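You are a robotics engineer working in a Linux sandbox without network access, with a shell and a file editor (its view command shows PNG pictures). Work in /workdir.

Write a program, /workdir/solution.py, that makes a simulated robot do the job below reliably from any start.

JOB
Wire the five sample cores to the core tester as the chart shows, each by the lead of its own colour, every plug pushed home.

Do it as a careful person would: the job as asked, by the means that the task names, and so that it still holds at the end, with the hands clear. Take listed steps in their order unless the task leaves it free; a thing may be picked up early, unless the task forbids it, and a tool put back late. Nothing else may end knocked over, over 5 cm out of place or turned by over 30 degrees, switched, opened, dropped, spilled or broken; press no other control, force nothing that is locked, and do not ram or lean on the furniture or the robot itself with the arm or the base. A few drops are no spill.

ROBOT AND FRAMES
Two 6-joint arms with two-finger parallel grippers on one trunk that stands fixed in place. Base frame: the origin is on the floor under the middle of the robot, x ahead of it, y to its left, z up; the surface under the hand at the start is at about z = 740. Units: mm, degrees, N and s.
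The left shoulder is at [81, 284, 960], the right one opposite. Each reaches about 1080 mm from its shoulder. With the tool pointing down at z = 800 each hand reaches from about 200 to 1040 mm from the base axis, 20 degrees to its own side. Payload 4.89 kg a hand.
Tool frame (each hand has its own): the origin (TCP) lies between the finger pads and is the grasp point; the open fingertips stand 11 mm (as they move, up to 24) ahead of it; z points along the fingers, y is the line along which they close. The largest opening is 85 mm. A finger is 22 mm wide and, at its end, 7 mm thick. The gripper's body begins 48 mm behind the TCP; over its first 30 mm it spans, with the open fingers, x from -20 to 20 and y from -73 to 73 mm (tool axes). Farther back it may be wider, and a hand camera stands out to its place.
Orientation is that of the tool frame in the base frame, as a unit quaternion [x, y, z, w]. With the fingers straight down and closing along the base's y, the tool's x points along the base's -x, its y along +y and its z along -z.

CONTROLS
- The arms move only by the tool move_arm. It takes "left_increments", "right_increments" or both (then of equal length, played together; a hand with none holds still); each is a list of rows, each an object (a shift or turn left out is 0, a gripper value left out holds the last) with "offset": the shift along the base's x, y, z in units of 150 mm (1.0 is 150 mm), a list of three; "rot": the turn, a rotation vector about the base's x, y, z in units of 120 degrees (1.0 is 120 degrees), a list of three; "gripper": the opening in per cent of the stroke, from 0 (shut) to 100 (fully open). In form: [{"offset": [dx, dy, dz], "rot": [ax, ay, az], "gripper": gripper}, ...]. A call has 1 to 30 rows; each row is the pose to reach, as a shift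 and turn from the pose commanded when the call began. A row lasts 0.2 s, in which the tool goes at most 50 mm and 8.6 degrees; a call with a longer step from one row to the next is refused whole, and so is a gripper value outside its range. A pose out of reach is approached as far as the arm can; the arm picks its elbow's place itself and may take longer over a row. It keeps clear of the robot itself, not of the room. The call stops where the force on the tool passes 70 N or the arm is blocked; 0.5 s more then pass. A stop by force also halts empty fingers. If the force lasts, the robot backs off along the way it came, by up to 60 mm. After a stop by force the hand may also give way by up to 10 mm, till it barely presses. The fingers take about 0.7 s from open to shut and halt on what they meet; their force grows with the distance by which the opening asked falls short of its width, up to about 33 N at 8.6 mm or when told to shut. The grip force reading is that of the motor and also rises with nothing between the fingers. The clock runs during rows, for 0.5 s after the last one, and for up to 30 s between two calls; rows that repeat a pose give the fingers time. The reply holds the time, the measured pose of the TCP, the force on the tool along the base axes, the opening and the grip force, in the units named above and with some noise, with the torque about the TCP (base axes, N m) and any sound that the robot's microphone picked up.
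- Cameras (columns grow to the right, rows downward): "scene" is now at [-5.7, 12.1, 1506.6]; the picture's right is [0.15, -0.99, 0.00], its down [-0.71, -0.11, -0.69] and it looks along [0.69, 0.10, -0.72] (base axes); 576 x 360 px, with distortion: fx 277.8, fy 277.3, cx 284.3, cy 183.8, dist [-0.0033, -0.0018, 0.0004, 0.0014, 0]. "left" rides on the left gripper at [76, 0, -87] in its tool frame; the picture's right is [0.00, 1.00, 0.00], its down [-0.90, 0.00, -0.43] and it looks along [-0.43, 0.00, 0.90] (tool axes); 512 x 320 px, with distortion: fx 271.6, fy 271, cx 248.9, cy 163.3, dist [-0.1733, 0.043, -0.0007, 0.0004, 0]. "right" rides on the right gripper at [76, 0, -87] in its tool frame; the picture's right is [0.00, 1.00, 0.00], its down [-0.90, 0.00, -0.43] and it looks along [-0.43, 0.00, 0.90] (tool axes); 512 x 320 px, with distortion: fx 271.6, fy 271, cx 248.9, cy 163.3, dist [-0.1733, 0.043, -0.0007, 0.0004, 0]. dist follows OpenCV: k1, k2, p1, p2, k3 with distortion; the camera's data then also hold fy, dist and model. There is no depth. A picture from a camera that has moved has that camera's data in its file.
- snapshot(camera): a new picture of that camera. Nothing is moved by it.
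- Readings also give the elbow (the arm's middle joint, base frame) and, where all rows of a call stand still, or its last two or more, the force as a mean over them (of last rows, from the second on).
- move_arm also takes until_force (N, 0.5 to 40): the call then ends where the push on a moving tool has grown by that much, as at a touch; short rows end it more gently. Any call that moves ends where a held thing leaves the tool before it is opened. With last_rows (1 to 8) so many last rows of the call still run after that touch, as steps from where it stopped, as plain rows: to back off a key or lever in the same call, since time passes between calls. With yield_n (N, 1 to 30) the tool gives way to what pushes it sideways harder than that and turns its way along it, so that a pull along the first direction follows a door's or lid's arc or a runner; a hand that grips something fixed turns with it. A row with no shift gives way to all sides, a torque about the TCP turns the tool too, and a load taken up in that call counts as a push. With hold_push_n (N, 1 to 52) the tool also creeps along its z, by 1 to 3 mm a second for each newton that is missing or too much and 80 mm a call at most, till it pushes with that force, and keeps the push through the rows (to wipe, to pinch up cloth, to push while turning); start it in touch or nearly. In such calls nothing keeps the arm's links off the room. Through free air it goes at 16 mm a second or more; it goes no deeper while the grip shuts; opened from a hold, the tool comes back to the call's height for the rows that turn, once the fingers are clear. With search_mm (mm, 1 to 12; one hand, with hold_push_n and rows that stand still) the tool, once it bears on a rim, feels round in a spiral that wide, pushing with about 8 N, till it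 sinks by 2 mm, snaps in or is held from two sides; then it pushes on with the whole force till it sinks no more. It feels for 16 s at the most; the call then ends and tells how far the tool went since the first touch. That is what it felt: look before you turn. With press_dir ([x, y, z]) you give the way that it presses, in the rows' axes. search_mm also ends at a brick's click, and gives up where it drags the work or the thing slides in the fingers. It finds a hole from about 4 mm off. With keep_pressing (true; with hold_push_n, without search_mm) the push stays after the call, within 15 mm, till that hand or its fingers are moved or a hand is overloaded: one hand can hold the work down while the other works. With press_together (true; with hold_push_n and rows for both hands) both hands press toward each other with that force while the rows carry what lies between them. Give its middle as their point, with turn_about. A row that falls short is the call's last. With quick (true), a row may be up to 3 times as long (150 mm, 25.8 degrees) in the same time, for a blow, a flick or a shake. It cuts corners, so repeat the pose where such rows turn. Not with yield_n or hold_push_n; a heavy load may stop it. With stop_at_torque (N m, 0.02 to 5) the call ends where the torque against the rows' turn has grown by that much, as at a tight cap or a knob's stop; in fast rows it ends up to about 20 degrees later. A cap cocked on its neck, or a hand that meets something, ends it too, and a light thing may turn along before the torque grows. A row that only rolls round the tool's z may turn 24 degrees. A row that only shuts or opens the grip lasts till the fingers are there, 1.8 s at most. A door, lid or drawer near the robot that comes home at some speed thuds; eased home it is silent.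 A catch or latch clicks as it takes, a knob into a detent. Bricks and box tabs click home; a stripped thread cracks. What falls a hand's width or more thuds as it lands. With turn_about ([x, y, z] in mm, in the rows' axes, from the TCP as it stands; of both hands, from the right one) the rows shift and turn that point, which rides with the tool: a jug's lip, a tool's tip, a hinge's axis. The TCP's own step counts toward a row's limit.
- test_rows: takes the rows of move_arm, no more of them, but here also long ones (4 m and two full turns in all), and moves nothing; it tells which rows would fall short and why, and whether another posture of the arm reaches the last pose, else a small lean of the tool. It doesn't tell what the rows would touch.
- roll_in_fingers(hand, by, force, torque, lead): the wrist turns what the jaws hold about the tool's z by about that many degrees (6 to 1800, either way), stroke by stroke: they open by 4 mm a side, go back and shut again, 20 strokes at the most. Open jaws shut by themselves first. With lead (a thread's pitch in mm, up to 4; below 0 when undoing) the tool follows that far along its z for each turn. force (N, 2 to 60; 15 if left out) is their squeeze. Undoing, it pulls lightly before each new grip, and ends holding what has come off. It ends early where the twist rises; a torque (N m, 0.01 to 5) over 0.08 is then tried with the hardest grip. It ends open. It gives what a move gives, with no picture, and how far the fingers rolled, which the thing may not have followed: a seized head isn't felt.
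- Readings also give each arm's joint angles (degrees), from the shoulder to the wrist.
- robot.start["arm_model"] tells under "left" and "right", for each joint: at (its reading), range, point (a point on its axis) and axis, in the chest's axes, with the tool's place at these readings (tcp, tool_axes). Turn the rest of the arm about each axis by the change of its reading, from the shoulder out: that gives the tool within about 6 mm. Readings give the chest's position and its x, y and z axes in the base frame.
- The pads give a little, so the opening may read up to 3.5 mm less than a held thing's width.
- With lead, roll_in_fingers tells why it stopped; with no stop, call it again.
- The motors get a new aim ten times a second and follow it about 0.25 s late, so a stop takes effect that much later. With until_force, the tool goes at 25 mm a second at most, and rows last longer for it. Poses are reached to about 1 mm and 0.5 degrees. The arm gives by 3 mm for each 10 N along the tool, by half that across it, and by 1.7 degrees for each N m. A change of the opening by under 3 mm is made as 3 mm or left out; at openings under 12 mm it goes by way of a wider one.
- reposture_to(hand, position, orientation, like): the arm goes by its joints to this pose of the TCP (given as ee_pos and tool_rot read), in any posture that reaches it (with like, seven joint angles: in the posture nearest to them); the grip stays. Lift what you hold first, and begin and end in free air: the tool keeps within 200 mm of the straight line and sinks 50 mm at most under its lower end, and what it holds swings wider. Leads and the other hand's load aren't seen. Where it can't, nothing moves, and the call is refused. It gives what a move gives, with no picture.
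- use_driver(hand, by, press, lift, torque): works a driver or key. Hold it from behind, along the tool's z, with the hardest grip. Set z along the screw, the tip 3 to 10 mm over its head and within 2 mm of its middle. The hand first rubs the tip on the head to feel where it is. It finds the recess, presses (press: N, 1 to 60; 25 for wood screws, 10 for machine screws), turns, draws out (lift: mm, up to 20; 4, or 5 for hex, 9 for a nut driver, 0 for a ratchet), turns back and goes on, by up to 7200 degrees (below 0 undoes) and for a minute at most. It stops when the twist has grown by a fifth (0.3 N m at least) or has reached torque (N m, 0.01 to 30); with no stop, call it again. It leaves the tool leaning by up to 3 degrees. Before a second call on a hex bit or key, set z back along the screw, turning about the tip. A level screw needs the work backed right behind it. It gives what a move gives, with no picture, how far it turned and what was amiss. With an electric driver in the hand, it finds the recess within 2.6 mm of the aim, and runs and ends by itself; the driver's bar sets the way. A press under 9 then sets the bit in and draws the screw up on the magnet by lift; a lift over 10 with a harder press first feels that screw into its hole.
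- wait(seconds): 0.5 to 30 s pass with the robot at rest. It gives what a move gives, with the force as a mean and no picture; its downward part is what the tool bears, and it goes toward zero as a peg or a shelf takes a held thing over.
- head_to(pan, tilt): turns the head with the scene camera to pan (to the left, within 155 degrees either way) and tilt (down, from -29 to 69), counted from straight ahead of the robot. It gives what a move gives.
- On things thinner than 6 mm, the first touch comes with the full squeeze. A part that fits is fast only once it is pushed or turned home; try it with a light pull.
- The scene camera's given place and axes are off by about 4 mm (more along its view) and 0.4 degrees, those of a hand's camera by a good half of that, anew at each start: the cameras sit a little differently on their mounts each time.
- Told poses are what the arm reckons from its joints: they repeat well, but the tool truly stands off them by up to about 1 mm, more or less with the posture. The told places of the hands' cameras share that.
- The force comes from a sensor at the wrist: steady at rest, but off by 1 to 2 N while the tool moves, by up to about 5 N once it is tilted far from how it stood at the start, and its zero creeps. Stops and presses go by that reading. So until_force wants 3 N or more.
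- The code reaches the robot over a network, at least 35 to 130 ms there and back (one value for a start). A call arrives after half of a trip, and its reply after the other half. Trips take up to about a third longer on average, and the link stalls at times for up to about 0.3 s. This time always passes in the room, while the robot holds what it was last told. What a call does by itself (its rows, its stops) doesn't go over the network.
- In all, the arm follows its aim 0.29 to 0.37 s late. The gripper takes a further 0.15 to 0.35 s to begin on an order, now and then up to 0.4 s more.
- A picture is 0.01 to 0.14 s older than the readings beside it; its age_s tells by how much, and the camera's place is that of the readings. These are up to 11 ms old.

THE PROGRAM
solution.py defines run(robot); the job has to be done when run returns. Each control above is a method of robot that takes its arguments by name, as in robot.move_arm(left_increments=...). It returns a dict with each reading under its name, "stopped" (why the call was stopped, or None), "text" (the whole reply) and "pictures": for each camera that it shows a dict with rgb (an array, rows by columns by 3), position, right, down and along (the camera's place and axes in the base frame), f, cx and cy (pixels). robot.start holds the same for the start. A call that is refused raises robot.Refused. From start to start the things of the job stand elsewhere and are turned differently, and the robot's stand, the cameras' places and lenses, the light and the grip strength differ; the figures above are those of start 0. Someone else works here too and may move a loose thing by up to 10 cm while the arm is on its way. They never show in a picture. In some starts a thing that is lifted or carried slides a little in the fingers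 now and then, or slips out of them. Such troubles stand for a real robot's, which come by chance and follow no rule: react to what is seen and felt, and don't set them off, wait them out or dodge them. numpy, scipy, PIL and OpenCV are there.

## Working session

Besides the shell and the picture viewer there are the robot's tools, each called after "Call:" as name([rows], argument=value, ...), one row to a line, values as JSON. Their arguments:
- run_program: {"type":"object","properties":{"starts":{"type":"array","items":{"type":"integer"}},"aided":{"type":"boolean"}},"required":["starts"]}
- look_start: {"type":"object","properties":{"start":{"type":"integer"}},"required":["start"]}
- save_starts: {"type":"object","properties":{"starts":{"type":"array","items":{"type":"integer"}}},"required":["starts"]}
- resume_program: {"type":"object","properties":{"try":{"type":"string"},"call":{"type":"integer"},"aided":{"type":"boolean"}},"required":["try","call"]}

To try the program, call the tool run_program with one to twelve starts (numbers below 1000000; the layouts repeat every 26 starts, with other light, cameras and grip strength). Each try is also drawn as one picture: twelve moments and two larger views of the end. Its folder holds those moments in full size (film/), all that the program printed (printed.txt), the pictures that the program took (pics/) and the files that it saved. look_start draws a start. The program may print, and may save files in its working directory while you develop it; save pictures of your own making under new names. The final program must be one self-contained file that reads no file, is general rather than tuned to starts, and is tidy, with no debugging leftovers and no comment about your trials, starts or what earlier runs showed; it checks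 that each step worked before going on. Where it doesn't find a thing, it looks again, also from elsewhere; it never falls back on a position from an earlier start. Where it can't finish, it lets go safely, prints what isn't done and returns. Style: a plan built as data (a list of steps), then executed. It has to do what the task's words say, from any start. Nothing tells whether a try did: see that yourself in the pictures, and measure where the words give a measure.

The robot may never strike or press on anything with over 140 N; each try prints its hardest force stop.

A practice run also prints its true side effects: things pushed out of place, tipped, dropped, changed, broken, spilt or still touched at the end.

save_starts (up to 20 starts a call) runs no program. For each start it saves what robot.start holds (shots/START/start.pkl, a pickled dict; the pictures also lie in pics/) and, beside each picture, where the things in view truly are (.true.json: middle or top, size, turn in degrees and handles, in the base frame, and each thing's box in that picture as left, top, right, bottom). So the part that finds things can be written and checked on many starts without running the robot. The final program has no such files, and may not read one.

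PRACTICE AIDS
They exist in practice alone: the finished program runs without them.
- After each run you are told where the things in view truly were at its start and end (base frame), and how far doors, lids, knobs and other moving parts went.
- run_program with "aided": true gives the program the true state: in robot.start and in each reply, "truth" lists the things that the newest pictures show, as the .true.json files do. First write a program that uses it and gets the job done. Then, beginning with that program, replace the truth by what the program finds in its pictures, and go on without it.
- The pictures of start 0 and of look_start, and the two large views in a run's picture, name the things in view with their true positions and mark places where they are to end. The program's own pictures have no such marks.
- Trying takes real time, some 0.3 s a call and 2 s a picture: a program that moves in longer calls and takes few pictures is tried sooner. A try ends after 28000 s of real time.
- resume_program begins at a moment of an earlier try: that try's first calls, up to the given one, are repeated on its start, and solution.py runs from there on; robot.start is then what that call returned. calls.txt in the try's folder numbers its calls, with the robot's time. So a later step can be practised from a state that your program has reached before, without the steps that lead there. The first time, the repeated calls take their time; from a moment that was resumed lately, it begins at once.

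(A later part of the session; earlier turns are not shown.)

```bash
cd /workdir; ls; wc -l dev/parts/*; cat solution.py
```

```text
dev
pics
runs
shots
solution.py
start0
tmp
  522 dev/parts/1_vision.py
  139 dev/parts/3_motion.py
  269 dev/parts/4_plan.py
  462 dev/parts/5_job.py
 1392 total
import sys; sys.path.insert(0,'/workdir/dev')
from trial import run
```

```bash
cd /workdir; cat dev/parts/4_plan.py
```

```text
# ---------------------------------------------------------------- where a plug can be taken

HOVER, OVER_CABLE = 60.0, 3.7
PAD_HALF_WIDTH, PAD_THICKNESS, PAD_REAR = 11.0, 7.5, -19.0
UPRIGHT_ROLL, FIRM_ROLL, MAX_ROLL, FLAT_PITCH = 4, 8, 24, 2.0


def gripper_outline():
    """Points on the corners of the gripper and its camera, in the tool frame."""
    half = GRIP_OPENING / 2
    sections = [(11, half + 7.5, 23.6), (11, half + 7.5, 10), (12, half + 13, 8), (14, half + 15, -14),
                (14, half + 30, -16), (14, half + 33, -24), (20, 56, -48), (20, 66, -70), (20, 66, -80),
                (38, 40, -104), (38, 40, -160)]
    edge = np.vstack([np.linspace(a, b, 4) for a, b in zip(sections, sections[1:])])
    return np.vstack([edge * signs for signs in grid([-1, 1], [-1, 1], [1])]
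                     + [grid([65, 100], [-15, 15], [-86, -118]), grid([-58], [-20, 20], [-85, -123])])


GRIPPER = gripper_outline()


@dataclass(frozen=True)
class Grip:
    """A plug in a hand: its middle in the tool frame, and the pitch of the tool at which it lies level."""
    colour: str
    middle: np.ndarray
    pitch: float

    def pose(self, middle, yaw, roll=0.0, dip=0.0):
        turned = Pose(np.zeros(3), yaw, self.pitch - dip, roll)
        return turned.moved(middle - turned.placed(self.middle))


def grasp_pose(plug, roll, pitch):
    """The pose in which the shut fingers hold a lying plug as low as the bench lets them."""
    lean = np.radians(abs(roll))
    cover = (PLUG_RADIUS - 0.7 - (PLUG_RADIUS + PAD_THICKNESS) * np.sin(lean)) / np.cos(lean)
    corner = np.array([PAD_HALF_WIDTH, 0, fingertip(2 * PLUG_RADIUS)])
    middle = corner + pose_at(0, 0, 0, pitch=pitch).local(np.array([-PAD_REAR, 0, cover]))
    return Grip(plug.colour, middle, pitch).pose(plug.middle, yaw_of(plug.axis), roll)


def drawn_back(pose, length):
    return pose.moved(-length * pose.axes[:, 2])


def outline_of(points, radius):
    """Rows of x, y and radius."""
    return np.c_[points[:, :2], np.full(len(points), radius)]


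def finger_room(plug, outline):
    """The gap between the fingers at a lying plug and an outline."""
    along, across = ((outline[:, :2] - plug.middle[:2]) @ np.array([plug.axis, plug.leftward])[:, :2].T).T
    gaps = np.maximum(np.abs(along - PAD_REAR - PAD_HALF_WIDTH) - PAD_HALF_WIDTH,
                      np.abs(across) - GRIP_OPENING / 2 - PAD_THICKNESS)
    return (gaps - outline[:, 2]).min(initial=100)


class Loop:
    """How a lead will lie once it is wired: half an ellipse from socket to socket."""

    def __init__(self, sockets):
        ends = [sockets[hand] + [BOOT_END - HOME, 0, 0] for hand in HANDS]
        self.centre, half_span = np.mean(ends, axis=0)[:2], abs(ends[0][1] - ends[1][1]) / 2
        depth = np.sqrt(max(2 * ((LEAD_LENGTH + 2 * BOOT_END) / np.pi) ** 2 - half_span ** 2, 900))
        self.radii, self.apex = np.array([depth, half_span]), self.centre[0] - depth
        arc = self.centre + heading(np.linspace(90, 270, 90))[:, :2] * self.radii
        plugs = np.vstack([np.linspace(end, sockets[hand], 6) for hand, end in zip(HANDS, ends)])
        self.outline = np.vstack([outline_of(arc, CABLE_RADIUS), outline_of(plugs, PLUG_RADIUS)])

    def encloses(self, plug):
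        return np.linalg.norm(np.minimum(plug.middle[:2] - self.centre, [0, np.inf]) / self.radii) < 1

    def hinders(self, plug, margin=10):
        return self.encloses(plug) or finger_room(plug, self.outline) < margin


class Bench:
    """The two boxes, what is wired so far, and the places where a grasp has failed."""

    def __init__(self, boxes, cores):
        self.boxes = boxes
        self.front = np.mean([box.middle for box in boxes.values()], axis=0)
        self.sockets = {colour: {"left": boxes["left"].socket(cores[colour]), "right": boxes["right"].socket(channel - 1)}
                        for colour, channel in CHART.items()}
        self.loops = {colour: Loop(sockets) for colour, sockets in self.sockets.items()}
        self.seated = {colour: set() for colour in COLOURS}
        self.pitches = {colour: self.pitch_for(colour) for colour in COLOURS}
        self.failed = []

    def home(self, colour, hand):
        """A plug as it is to end."""
        inward = self.boxes[hand].inward
        return Plug(colour, self.sockets[colour][hand] - HOME * inward, inward)

    def pitch_for(self, colour):
        """The least pitch of the fingers on a lead's plugs with which both arms reach its sockets."""
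        for pitch in range(6, 22, 2):
            if all(overreach(hand, grasp_pose(self.home(colour, hand), 0, pitch)) < 0 for hand in HANDS):
                break
        return pitch

    def grasp(self, plug, roll=0, raised=0.0):
        pitch = self.pitches[plug.colour] if abs(roll) <= FIRM_ROLL and not raised else FLAT_PITCH
        return grasp_pose(plug, roll, pitch).moved(raised * UP)

    @property
    def wired(self):
        return [colour for colour in COLOURS if len(self.seated[colour]) == 2]

    def clearance(self, pose):
        """The gap between the gripper and the boxes with their plugs."""
        points, gaps = pose.placed(GRIPPER), []
        for hand, box in self.boxes.items():
            blocks = [(box.middle, [-3, -BOX_HALF_WIDTH, -np.inf], [BOX_DEPTH, BOX_HALF_WIDTH, BOX_HEIGHT - SOCKET_HEIGHT])]
            blocks += [(self.sockets[colour][hand], [-45, -14, -np.inf], [0, 14, PLUG_RADIUS])
                       for colour in COLOURS if hand in self.seated[colour]]
            for origin, low, high in blocks:
                local = (points - origin) @ np.array([box.inward, box.leftward, UP]).T
                gaps.append(np.maximum(low - local, local - high).max(1).min())
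        return min(gaps)

    def roll_for(self, plug):
        """The least lean about a plug's axis with which the gripper passes the boxes, or None."""
        for roll in sorted(span(MAX_ROLL, 2), key=abs):
            pose = self.grasp(plug, roll)
            if min(self.clearance(pose), self.clearance(drawn_back(pose, HOVER))) > 1:
                return roll
        return None

    def firm_spot(self, plug, roll, partner, clutter):
        """A place near a plug, not farther from its partner, where it can be gripped firmly; or None."""
        places = [replace(plug, middle=plug.at(along) + left * plug.leftward)
                  for along, left in grid(np.arange(-16, 20, 4), span(64, 4))]
        slack = max(distance(plug, partner), LEAD_LENGTH - 12) + 2
        places = [place for place in places if distance(place, partner) < slack]
        places.sort(key=lambda place: distance(place, plug) + 100 * ramp(-finger_room(place, clutter), -8, -1))
        roll = np.clip(roll, -FIRM_ROLL, FIRM_ROLL)
        return next((place for place in places if self.clearance(self.grasp(place, roll)) > 1), None)

    def failures_at(self, plug):
        return sum(distance(plug, other) < 15 for other in self.failed if other.colour == plug.colour)

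    def hand_for(self, plug):
        return "left" if plug.middle[1] - self.front[1] + 300 * plug.axis[1] > 0 else "right"


# ---------------------------------------------------------------- which lead comes next

Move = namedtuple("Move", "cost handle place afresh")
NOTHING = np.empty((0, 3))


class Planner:
    """Chooses the order of the leads, and how to move those whose plugs cannot be taken where they lie."""

    def __init__(self, bench, survey):
        self.bench, self.survey = bench, survey
        self.loose = [colour for colour in COLOURS if colour not in bench.wired]
        self.bodies, self.outlines = {}, {}
        for colour in self.loose:
            spines = [plug.at(np.linspace(BOOT_END + 6, BODY_FRONT, 8)) for plug in survey.plugs[colour]]
            self.bodies[colour] = outline_of(np.vstack([NOTHING, *spines]), PLUG_RADIUS)
            self.outlines[colour] = np.vstack([self.bodies[colour],
                                               outline_of(survey.cables.get(colour, NOTHING), CABLE_RADIUS)])
        costs = {pair: self.cost_before(*pair) for pair in permutations(self.loose, 2)}
        self.order = min(permutations(self.loose), key=lambda order: sum(map(costs.get, combinations(order, 2))))

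    def clutter(self, colour):
        """The outline of all leads but one."""
        return np.vstack([NOTHING, *(self.outlines[other] for other in self.loose if other != colour),
                          *(self.bench.loops[other].outline for other in self.bench.wired)])

    def blocks(self, other, plug):
        """Whether a loose lead keeps the fingers from a plug. Upright fingers can stay above a mere cable."""
        upright = self.bench.roll_for(plug) in range(-UPRIGHT_ROLL, UPRIGHT_ROLL + 1)
        return finger_room(plug, (self.bodies if upright else self.outlines)[other]) < 1

    def cost_before(self, first, later):
        """What speaks against wiring one lead before another."""
        plugs, loops = self.survey.plugs, self.bench.loops
        reach = max([plug.middle[0] for plug in plugs[later]], default=0)
        return (6 * self.survey.lies_on(later, first)
                + sum(2 * self.blocks(later, plug) + 0.5 * (finger_room(plug, self.outlines[later]) < 1)
                      + 2 * self.bench.failures_at(plug) for plug in plugs[first])
                + 2.5 * any(loops[first].hinders(plug) for plug in plugs[later])
                + 1.0 * ramp(reach - loops[first].apex, 0, 150) + 2 * ramp(reach - self.bench.front[0], -110, -60)
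                + 1.5 * ramp(loops[first].apex - loops[later].apex, 0, 120))

    def surroundings(self, colour):
        """The loops that will be there when it is a lead's turn, and the leads that will still be loose."""
        turn = self.order.index(colour)
        return [self.bench.loops[other] for other in (*self.bench.wired, *self.order[:turn])], self.order[turn + 1:]

    def is_possible(self, colour):
        """Whether the hands can get at both plugs of a lead at once."""
        bench, plugs = self.bench, self.survey.plugs[colour]
        return len(plugs) == 2 and abs(plugs[0].middle[1] - plugs[1].middle[1]) > 330 and all(
            bench.failures_at(plug) < 3 and bench.roll_for(plug) is not None
            and bench.firm_spot(plug, bench.roll_for(plug), partner, NOTHING) for plug, partner in permutations(plugs))

    def is_ready(self, colour):
        """Whether nothing will be in the way of a lead's plugs when it is its turn."""
        loops, loose = self.surroundings(colour)
        return self.is_possible(colour) and not any(
            self.bench.failures_at(plug) or any(loop.hinders(plug) for loop in loops)
            or any(self.blocks(other, plug) for other in loose) for plug in self.survey.plugs[colour])

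    def handle_cost(self, plug):
        """How hard it is to take a plug now, if only to move its lead."""
        bench, roll = self.bench, self.bench.roll_for(plug)
        if roll is None or bench.failures_at(plug) >= 3:
            return np.inf
        return (1.5 * ramp(abs(roll), FIRM_ROLL, MAX_ROLL) + 1.0 * (finger_room(plug, self.clutter(plug.colour)) < 1)
                + 7 * any(self.blocks(other, plug) for other in self.loose if other != plug.colour)
                + 4 * any(bench.loops[other].hinders(plug, 5) for other in bench.wired) + 4 * bench.failures_at(plug))

    def place_cost(self, plug):
        """How bad a place is for a plug to lie in until its turn."""
        loops, loose = self.surroundings(plug.colour)
        ahead, aside, _ = plug.middle - self.bench.front
        gap = self.bench.clearance(self.bench.grasp(plug))
        return (ramp(-gap, -8, 5) + 6 * ramp(-gap, 18, 36)
                + sum((1 if other in loose else 0.5) * weight * ramp(-finger_room(plug, outlines[other]), -12, -1)
                      for outlines, weight in ((self.bodies, 5), (self.outlines, 1.5))
                      for other in self.loose if other != plug.colour)
                + sum(6 * max(loop.encloses(plug), ramp(-finger_room(plug, loop.outline), -25, -10)) for loop in loops)
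                + 6 * self.bench.failures_at(plug) + 8 * ramp(-ahead, 265, 300) + 8 * ramp(abs(aside), 470, 560))

    def drags(self, handle, follower):
        """The ways to drag a lead by one plug; the other one follows along the cable's track."""
        cable = self.survey.cables[handle.colour] + (PLUG_RADIUS - CABLE_RADIUS) * UP
        cable = cable if follower is self.survey.plugs[handle.colour][0] else cable[::-1]
        track = np.vstack([follower.at(np.arange(0, BOOT_END, -2)), cable])
        taut = np.clip(distance(handle, follower), LEAD_LENGTH - 15, LEAD_LENGTH)
        for middle in (self.bench.front + grid(np.arange(-280, -30, 12), span(520, 13), [0])) * [1, 1, 0] + LYING * UP:
            lengths = np.linalg.norm(track - middle, axis=1)
            pulled, travel = int(np.argmax(lengths <= taut)), np.linalg.norm(middle - handle.middle)
            if travel < 15 or not LEAD_LENGTH - 25 < lengths[pulled] <= taut or pulled > min(100, len(track) - 14):
                continue
            place = Plug(handle.colour, middle, unit(middle - track[pulled]))
            trailing = Plug(handle.colour, track[pulled], unit(track[pulled] - track[pulled + 13]))
            yield Move(self.place_cost(place) + self.place_cost(trailing) + travel / 100
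                       + 5 * ramp(-abs(place.axis[1]), -0.9, -0.7), handle, place, False)

    def lanes(self, handle, hand):
        """The ways to lift a lead off the bench by one plug and lay it out afresh, toward the other hand's side."""
        axis = heading(-90 * SIDE[hand])
        for ahead, beyond in grid(np.arange(-265, -150, 12), np.arange(80, 220, 15)):
            place = Plug(handle.colour, [self.bench.front[0] + ahead, 0, LYING] + beyond * axis, axis)
            trailing = Plug(handle.colour, place.at(10 - LEAD_LENGTH), -axis)
            yield Move(self.place_cost(place) + self.place_cost(trailing) + 6, handle, place, True)

    def best_move(self, colour):
        """The best way to get a lead's plugs to better places, or None."""
        plugs, moves = self.survey.plugs[colour], []
        for handle in plugs:
            ways = list(self.lanes(handle, self.bench.hand_for(handle)))
            ways += [way for other in plugs if other is not handle for way in self.drags(handle, other)]
            move = cheapest(ways)
            moves.append(move._replace(cost=move.cost + self.handle_cost(handle)))
        return cheapest(moves)


def cheapest(moves):
    return min((move for move in moves if np.isfinite(move.cost)), key=lambda move: move.cost, default=None)
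```

```bash
cd /workdir; cat dev/parts/5_job.py
```

```text
# ---------------------------------------------------------------- the steps

class Job:
    """What is known about the bench, and the steps that can be taken. The left hand serves the sample."""

    def __init__(self, robot):
        self.rig = Rig(robot)
        self.bench = self.survey = None
        self.held, self.taken = {}, {}
        self.moves = {colour: 0 for colour in COLOURS}
        self.survey_is_fresh = False
        self.doubts, self.pushed_again = None, set()

    # ---- looking

    def spot_boxes(self):
        found = {}
        for x, y in ((740, 40), (740, 200), (740, -120), (640, 40), (820, 40)):
            self.rig.travel({hand: [pose_at(x, y + 150 * SIDE[hand], 890, pitch=25)] for hand in HANDS}, opening=OPEN)
            for hand in set(HANDS) - set(found):
                box, score = spot_box(self.rig.look(hand), POLARITY[hand])
                if score > 3.3:
                    found[hand] = box
            if len(found) == 2:
                return found
        raise Setback("the sample and the tester were not both found")

    def measure_boxes(self):
        """Find the sockets, and with them how the hands' cameras sit."""
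        rig = self.rig
        pads, views = {hand: [] for hand in HANDS}, {hand: [] for hand in HANDS}
        rig.travel({hand: [pose_at(660, 40 + 250 * SIDE[hand], 900, pitch=-28)] for hand in HANDS}, opening=OPEN)
        for opening in (OPEN, 26):
            rig.set_opening(HANDS, opening)
            for hand in HANDS:
                pads[hand].append((rig.look_in_tool_frame(hand), rig.width(hand)))
        rough = self.spot_boxes()
        for back, left, z, pitch in ((135, 0, 890, 25), (45, 35, 860, 20), (45, -35, 860, 20), (60, 0, 835, 35)):
            rig.travel({hand: [Pose(box.middle - back * box.inward + left * box.leftward, box.yaw, pitch).at_height(z)]
                        for hand, box in rough.items()})
            for hand in HANDS:
                views[hand].append(rig.look(hand))
        rig.travel({hand: [rig.pose(hand).at_height(CRUISE)] for hand in HANDS})
        fits = {hand: calibrate(pads[hand], views[hand], rough[hand], POLARITY[hand]) for hand in HANDS}
        if min(agreement for _, _, agreement in fits.values()) < 0.7:
            raise Setback("the sockets could not be measured")
        boxes = {}
        for hand, (error, box, _) in fits.items():
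            rig.camera_error[hand], rig.height_error[hand] = error, box.middle[2] - TABLE - SOCKET_HEIGHT
            boxes[hand] = Box(box.middle - rig.height_error[hand] * UP, box.yaw)
            view = views[hand][0].shifted(error)
            ground = np.median(view.rgb[bench_mask(view, [box])], axis=0)
            rig.white[hand] = ground / ground.mean()
        self.bench = Bench(boxes, core_sockets(views["left"][0].shifted(fits["left"][0]), fits["left"][1]))

    def sight(self, hand):
        return Sight(self.rig.look(hand), self.bench.boxes.values())

    def survey_bench(self):
        """Find the loose leads. Where a plug is missing, look again from elsewhere, and into its sockets."""
        rig, bench, sights = self.rig, self.bench, []
        for spots in (((-22, 230), (-177, 230)), ((-177, 430), (-22, 430), (-22, 110), (-177, 110))):
            for ahead, aside in spots:
                poses = {hand: Pose(bench.front + [ahead, aside * SIDE[hand], 0], pitch=-8) for hand in HANDS}
                rig.travel({hand: [rig.pose(hand).at_height(950), pose.at_height(950)] for hand, pose in poses.items()},
                           opening=GRIP_OPENING)
                sights += [self.sight(hand) for hand in HANDS]
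            self.survey = Survey(sights, bench.front, {colour: 2 - len(bench.seated[colour]) for colour in COLOURS})
            missing = [colour for colour in COLOURS if len(self.survey.plugs[colour]) + len(bench.seated[colour]) < 2]
            if not missing:
                break
        else:
            for (colour, hand), out in self.look_at_sockets().items():
                if colour in missing and out is not None:
                    bench.seated[colour].add(hand)
        self.survey_is_fresh = True

    def confirm(self, planned):
        """Check that the loose plugs still lie where they did when the plan was made."""
        if not self.survey_is_fresh:
            self.survey_bench()
        for colour in COLOURS:
            if colour not in self.bench.wired and not all(
                    any(distance(plug, seen) < 7 for seen in self.survey.plugs[colour]) for plug in planned.plugs[colour]):
                raise Setback(f"the {colour} lead has moved")

    def look_at_sockets(self):
        """For each colour and hand, how far the plug stands out of its socket, or None where none is seen."""
        rig, bench = self.rig, self.bench
        rig.travel({hand: [Pose(box.middle - 20 * box.inward, box.yaw).at_height(CRUISE + 15)]
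                    for hand, box in bench.boxes.items()}, opening=OPEN)
        views = {hand: rig.look(hand) for hand in HANDS}
        return {(colour, hand): standing_out(views[hand], bench.home(colour, hand))
                for colour in COLOURS for hand in HANDS}

    def inspect(self):
        """Note the plugs that do not seem to be home and have not been pushed a second time."""
        self.doubts = {end: out or 0.0 for end, out in self.look_at_sockets().items()
                       if (out is None or out > 2.2) and end not in self.pushed_again}

    # ---- taking plugs

    def hover(self, poses):
        """Bring hands down to poses over the bench, and an idle one out of the way."""
        idle = {hand: Pose(self.bench.front + [-250, 540 * SIDE[hand], 0]).at_height(CRUISE + 80) for hand in HANDS}
        self.survey_is_fresh = False
        self.rig.travel({hand: [pose.at_height(max(CRUISE + 20, pose.position[2])), pose]
                         for hand, pose in {**idle, **poses}.items()}, opening=GRIP_OPENING)

    def viewpoint(self, plug):
        """A pose just over a plug, and a little ahead so that the fingers do not hide it."""
        pose = drawn_back(self.bench.grasp(plug, self.bench.roll_for(plug)), HOVER)
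        return next((ahead for ahead in (pose.moved(step * plug.axis) for step in (22, 14))
                     if self.bench.clearance(ahead) > 0), pose)

    def locate(self, hand, plug):
        for seen in self.sight(hand).plugs(plug.colour):
            if distance(seen, plug) < 20 and seen.axis @ plug.axis > 0.9 and self.bench.roll_for(seen) is not None:
                return seen
        raise self.failure(plug, "is not where it was seen")

    def failure(self, plug, reason):
        """Note the place where a plug could not be taken well."""
        self.bench.failed.append(plug)
        return Setback(f"the {plug.colour} plug {reason}")

    def close_on(self, hand, plug, roll=0, raised=0.0, tolerance=2.0):
        """Reach down over a plug and shut the fingers; returns how far above the bench's limit they stayed."""
        rig, pose = self.rig, self.bench.grasp(plug, roll, raised)
        spread = (GRIP_OPENING / 2 - PLUG_RADIUS) * np.sin(np.radians(abs(roll)))
        rig.move({hand: [pose.moved(spread * UP)]}, until_force=4)
        short = max(rig.pose(hand).position[2] - pose.position[2] - spread, 0)
        if raised + short > tolerance:
            raise self.failure(plug, "has something in the way beside it")
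        settle = short if short > 1.2 else -0.04 * abs(roll)
        rig.move({hand: [pose.moved(settle * UP)]}, opening=0, rest=3)
        if not self.has_plug(hand):
            raise self.failure(plug, f"is not held alone: the fingers shut to {rig.width(hand):.0f} mm")
        return raised + short

    def has_plug(self, hand):
        return 11 < self.rig.width(hand) < 14.3

    def note_grip(self, hand, plug):
        pose = self.rig.pose(hand)
        self.held[hand], self.taken[hand] = Grip(plug.colour, pose.local(plug.middle), pose.pitch), plug

    def pick_up(self, plugs):
        """Grip one plug of a lead as well as can be, or both of them firmly."""
        bench, plugs = self.bench, dict(plugs)
        self.hover({hand: self.viewpoint(plug) for hand, plug in plugs.items()})
        for hand in sorted(plugs, key=lambda hand: -abs(bench.roll_for(plugs[hand]))):
            plug = self.locate(hand, plugs[hand])
            roll, clutter = bench.roll_for(plug), Planner(bench, self.survey).clutter(plug.colour)
            upright = abs(roll) <= UPRIGHT_ROLL
            raised = OVER_CABLE if upright and finger_room(plug, clutter) < 1 else 0.0
            self.rig.travel({hand: [drawn_back(bench.grasp(plug, roll, raised), HOVER - 5)]})
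            raised = self.close_on(hand, plug, roll, raised, OVER_CABLE + 1.5 if upright else 2.0)
            if len(plugs) == 2 and (raised > 2 or abs(roll) > FIRM_ROLL):
                place = bench.firm_spot(plug, roll, plugs[OTHER[hand]], clutter if upright else NOTHING)
                if place is None:
                    raise self.failure(plug, "has no room beside it")
                self.regrip(hand, plug, place, roll, 12 if upright else 1)
                plug = place
            plugs[hand] = plug
        for hand, plug in plugs.items():
            self.note_grip(hand, plug)

    def regrip(self, hand, plug, place, roll, lift):
        """Shift a plug that is held only by its upper half to a place with room, and grip it anew."""
        rig, start = self.rig, self.rig.pose(hand)
        end = start.moved(place.middle - plug.middle)
        rig.travel({hand: [start.moved(lift * UP), end.moved(lift * UP), end.moved(UP)]}, stride=8)
        if not self.has_plug(hand):
            raise self.failure(plug, "slipped while it was shifted")
        rig.set_opening([hand], GRIP_OPENING)
        roll = np.clip(roll, -FIRM_ROLL, FIRM_ROLL)
        rig.travel({hand: [self.bench.grasp(place, roll).moved(2 * UP)]})
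        self.close_on(hand, place, roll)

    def take_seated(self, colour, hand, out):
        """Grip a plug that stands so far out of its socket."""
        home = self.bench.home(colour, hand)
        plug = replace(home, middle=home.at(-out))
        self.doubts = None
        self.pushed_again.add((colour, hand))
        self.hover({hand: drawn_back(self.bench.grasp(plug), HOVER)})
        try:
            self.close_on(hand, plug, tolerance=3.0)
        finally:
            if self.rig.width(hand) < 14.3:
                self.bench.seated[colour].discard(hand)
        self.note_grip(hand, plug)

    # ---- moving plugs

    def middle_of(self, hand):
        return self.rig.pose(hand).placed(self.held[hand].middle)

    def check_held(self):
        for hand, grip in self.held.items():
            if not self.has_plug(hand):
                raise Setback(f"the {grip.colour} plug slipped out of the {hand} hand")

    def convey(self, paths, **options):
        """Move hands with their plugs, which have to stay in the fingers."""
        self.rig.travel(paths, **options)
        self.check_held()

    def tug(self, paths, force=7):
        """Move the plugs as far as their lead follows easily; returns whether they got there."""
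        stopped = self.rig.move(paths, until_force=force)
        self.check_held()
        return not stopped

    def lift(self, height):
        """Raise the plugs, giving the cable a little slack."""
        poses = {hand: self.rig.pose(hand) for hand in self.held}
        self.convey({hand: [drawn_back(pose, height).moved(-4 * heading(pose.yaw))] for hand, pose in poses.items()},
                    stride=15)

    def pull_out(self):
        poses = {hand: self.rig.pose(hand) for hand in self.held}
        self.convey({hand: [pose.moved(-30 * heading(pose.yaw))] for hand, pose in poses.items()}, stride=3)

    def above(self, hand, place, height=25):
        return self.held[hand].pose(place.middle + height * UP, yaw_of(place.axis), self.bench.roll_for(place) or 0)

    def drag_to(self, hand, place):
        """Take one plug to a place over the bench; its lead follows."""
        self.moves[place.colour] += 1
        self.tug({hand: [self.above(hand, place)]}, 8)

    def lay_afresh(self, hand, place):
        """Lift a lead by one plug until it hangs free, and lay it out toward a place."""
        self.moves[place.colour] += 1
        grip, foot = self.held[hand], place.at(10 - LEAD_LENGTH)
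        arc = [grip.pose(foot + 475 * (np.cos(a) * place.axis + np.sin(a) * UP), yaw_of(place.axis))
               for a in np.radians(np.arange(80, 5, -12))]
        start, top = self.rig.pose(hand), arc[0].moved(30 * UP)
        clear = replace(start, position=(start.position + top.position) / 2, roll=0.0)
        if not self.tug({hand: [clear, top]}, 10):
            raise self.failure(self.taken[hand], "is held back by its lead")
        self.convey({hand: arc}, stride=15)
        self.tug({hand: [self.above(hand, place)]}, 8)

    def put_down(self):
        for hand in self.held:
            pose = self.rig.pose(hand)
            self.rig.move({hand: [pose.moved((LYING + 0.5 - self.middle_of(hand)[2]) * UP)]}, until_force=4)
        self.let_go()

    def let_go(self):
        """Open the fingers and take the hands up and away."""
        rig = self.rig
        low = [hand for hand in HANDS if hand in self.held or rig.pose(hand).position[2] < CRUISE - 20]
        self.held = {}
        self.withdraw(low)

    def withdraw(self, hands):
        if hands:
            self.rig.set_opening(hands, GRIP_OPENING)
            backs = {hand: drawn_back(self.rig.pose(hand), HOVER) for hand in hands}
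            self.rig.move({hand: [pose, pose.at_height(max(CRUISE, pose.position[2]))] for hand, pose in backs.items()},
                          stride=25)

    def draw_clear(self):
        """Stretch a lead along the boxes, draw it out from under the wired ones and raise it over them."""
        bench = self.bench
        middles = np.array([self.middle_of(hand) for hand in HANDS])
        centre = middles.mean(0) * [1, 1, 0] + (LYING + 55) * UP
        centre[0] = min(centre[0], bench.front[0] - 90)
        apex = min([bench.loops[colour].apex for colour in bench.wired], default=np.inf)
        stations = [centre]
        if middles[:, 0].max() > apex - 20:
            stations.append(np.array([max(min(centre[0], apex - 60), bench.front[0] - 285), *centre[1:]]))
        paths = {hand: [grip.pose(station + [0, SIDE[hand] * (LEAD_LENGTH / 2 - 9), 0], 90 * SIDE[hand])
                        for station in stations] for hand, grip in self.held.items()}
        if self.tug(paths):
            self.tug({hand: [paths[hand][-1].moved(40 * UP), self.before_socket(hand, 220, 125)] for hand in HANDS})

    def before_socket(self, hand, back, up=0.0, left=0.0, dip=0.0):
        """The pose in which the middle of the plug in a hand is so far from its socket."""
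        grip, box = self.held[hand], self.bench.boxes[hand]
        middle = self.bench.sockets[grip.colour][hand] - back * box.inward + up * UP + left * box.leftward
        return grip.pose(middle, box.yaw, dip=dip)

    def measure_grips(self):
        """See how the plugs sit in the fingers, against two stretches of bench."""
        views = {hand: [] for hand in self.held}
        for back, up in ((135, 50), (105, 40)):
            self.convey({hand: [self.before_socket(hand, back, up, dip=grip.pitch + 12)]
                         for hand, grip in self.held.items()}, until_force=12)
            for hand in self.held:
                views[hand].append(self.rig.look_in_tool_frame(hand))
        for hand, grip in self.held.items():
            middle, pitch = fit_held_plug(views[hand], grip.middle, grip.pitch)
            usable = max(pitch, 2.0)
            self.held[hand] = Grip(grip.colour, middle + PIN_TIP * (level_axis(pitch) - level_axis(usable)), usable)
            if usable - pitch > 9 or self.bench.clearance(self.before_socket(hand, HOME)) < -3:
                raise self.failure(self.taken[hand], "sits badly in the fingers")

    def line_up(self):
        self.convey({hand: [self.before_socket(hand, PIN_TIP + 11, 30), self.before_socket(hand, PIN_TIP + 11)]
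                     for hand in self.held}, stride=12)

    # ---- plugging in

    def feel_for_socket(self, hand):
        """Enter the pin into its socket; where it meets the panel instead, try a little beside that."""
        rig, inward = self.rig, self.bench.boxes[hand].inward
        for attempt, (up, left) in enumerate(PROBES):
            if attempt:
                start = self.before_socket(hand, PIN_TIP + 6, up, left)
                back = rig.pose(hand).moved((start.position - rig.pose(hand).position) @ inward * inward)
                self.convey({hand: [back, start]})
            rig.move({hand: [self.before_socket(hand, PIN_TIP - 8.5, up, left)]}, stride=1.4, until_force=12)
            self.check_held()
            if self.depth(hand) > 5.5:
                return
            if not attempt:
                self.learn_from_touch(hand)
        raise self.failure(self.taken[hand], "did not find its socket")

    def learn_from_touch(self, hand):
        """The pin is on the panel: that tells the plug's place along the line of sight, which the camera does not."""
        grip = self.held[hand]
        sight = unit(grip.middle - self.rig.mount[hand])
        self.held[hand] = replace(grip, middle=grip.middle - sight * self.depth(hand) / (sight @ level_axis(grip.pitch)))

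    def depth(self, hand):
        """How far the pin is in its socket."""
        way = self.middle_of(hand) - self.bench.sockets[self.held[hand].colour][hand]
        return way @ self.bench.boxes[hand].inward + PIN_TIP

    def push_home(self, hand):
        """Push until the plug snaps in, then ease off."""
        rig, inward = self.rig, self.bench.boxes[hand].inward.tolist()
        for force in (26, 36):
            rig.move({hand: [rig.pose(hand)]}, hold_push_n=force, press_dir=inward, rest=8)
            snapped = rig.heard_snap()
            if snapped:
                break
        rig.move({hand: [rig.pose(hand)]}, hold_push_n=3, press_dir=inward, rest=5)
        if not snapped and self.depth(hand) < PIN_TIP - HOME - 2:
            raise self.failure(self.taken[hand], "did not go home")

    def leave_seated(self):
        for hand, grip in self.held.items():
            self.bench.seated[grip.colour].add(hand)
        self.bench.failed.clear()
        self.let_go()

    # ---- ending and starting over

    def recover(self):
        """After a setback: lay whatever is still in hand back on the bench, and bring the hands up."""
        rig = self.rig
        empty = [hand for hand in self.held if not self.has_plug(hand)]
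        self.held = {hand: grip for hand, grip in self.held.items() if hand not in empty}
        self.withdraw(empty)
        if self.held:
            poses = {hand: rig.pose(hand) for hand in self.held}
            backs = {hand: pose.moved(-25 * heading(pose.yaw)) for hand, pose in poses.items()}
            rig.move({hand: [back] for hand, back in backs.items()}, stride=4)
            places = {hand: self.resting_place(hand) for hand in self.held}
            rig.move({hand: [backs[hand].at_height(max(backs[hand].position[2], 850)), self.above(hand, place, 85),
                             self.above(hand, place)] for hand, place in places.items()}, until_force=15)
            self.put_down()
        self.let_go()

    def resting_place(self, hand):
        """Where a plug was picked up; for one that came out of a socket, the bench beside the boxes."""
        plug = self.taken[hand]
        beside = self.bench.front * [1, 1, 0] + [-190, 330 * SIDE[hand], LYING]
        return plug if plug.middle[2] < LYING + 5 else Plug(plug.colour, beside, heading(90 * SIDE[hand]))

    def park(self):
        self.rig.move({hand: [self.rig.pose(hand).at_height(1000), pose_at(620, 40 + 330 * SIDE[hand], 1020)]
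                       for hand in HANDS})


# ---------------------------------------------------------------- the plan

PROBES = [(0, 0), (0, 0), (2.8, 0), (-2.8, 0), (0, 2.5), (0, -2.5), (5.6, 0), (-5.6, 0)]
MAX_PLANS, PATIENCE, MAX_MOVES = 45, 3, 7
Step = namedtuple("Step", "action arguments", defaults=[()])


def wiring_steps(job, colour):
    plugs = sorted(job.survey.plugs[colour], key=lambda plug: -plug.middle[1])
    return [Step(job.confirm, (job.survey,)),
            Step(job.pick_up, (dict(zip(HANDS, plugs)),)),
            Step(job.lift, (40,)),
            Step(job.draw_clear),
            Step(job.measure_grips),
            Step(job.line_up),
            *[Step(action, (hand,)) for action in (job.feel_for_socket, job.push_home) for hand in HANDS],
            Step(job.leave_seated)]


def moving_steps(job, move):
    hand = job.bench.hand_for(move.handle)
    return [Step(job.pick_up, ({hand: move.handle},)),
            Step(job.lift, (25,)),
            Step(job.lay_afresh if move.afresh else job.drag_to, (hand, move.place)),
            Step(job.put_down)]


def unplugging_steps(job, planner, colour, hand):
    move = cheapest(planner.lanes(job.bench.home(colour, hand), hand))
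    return [Step(job.take_seated, (colour, hand, 0.0)),
            Step(job.pull_out),
            Step(job.lift, (60,)),
            Step(job.lay_afresh, (hand, move.place)),
            Step(job.put_down)]


def pressing_steps(job, colour, hand, out):
    return [Step(job.take_seated, (colour, hand, out)), Step(job.push_home, (hand,)), Step(job.leave_seated)]


def make_plan(job):
    """The steps that can be planned from what is known now; none when there is nothing more to do."""
    bench = job.bench
    if bench is None:
        return [Step(job.measure_boxes)]
    if len(bench.wired) == len(COLOURS):
        if job.doubts is None:
            return [Step(job.inspect)]
        return [step for end, out in job.doubts.items() for step in pressing_steps(job, *end, out)]
    if not job.survey_is_fresh:
        return [Step(job.survey_bench)]
    planner = Planner(bench, job.survey)
    for colour in planner.order:
        if bench.seated[colour] and job.moves[colour] < MAX_MOVES:
            return unplugging_steps(job, planner, colour, *bench.seated[colour])
    for colour in planner.order:
        limit = PATIENCE if planner.is_possible(colour) else MAX_MOVES
        move = not planner.is_ready(colour) and job.moves[colour] < limit and planner.best_move(colour)
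        if move:
            return moving_steps(job, move)
    return [step for colour in planner.order if planner.is_possible(colour) for step in wiring_steps(job, colour)]


def run(robot):
    job = Job(robot)
    for _ in range(MAX_PLANS):
        plan = make_plan(job)
        if not plan:
            break
        try:
            for step in plan:
                step.action(*step.arguments)
        except (Setback, robot.Refused) as setback:
            print(f"{step.action.__name__}: {setback}")
            job.recover()
    job.park()
    missing = [colour for colour in COLOURS if job.bench is None or colour not in job.bench.wired]
    print(f"Not wired: {', '.join(missing)}." if missing else "All five cores are wired.")
```

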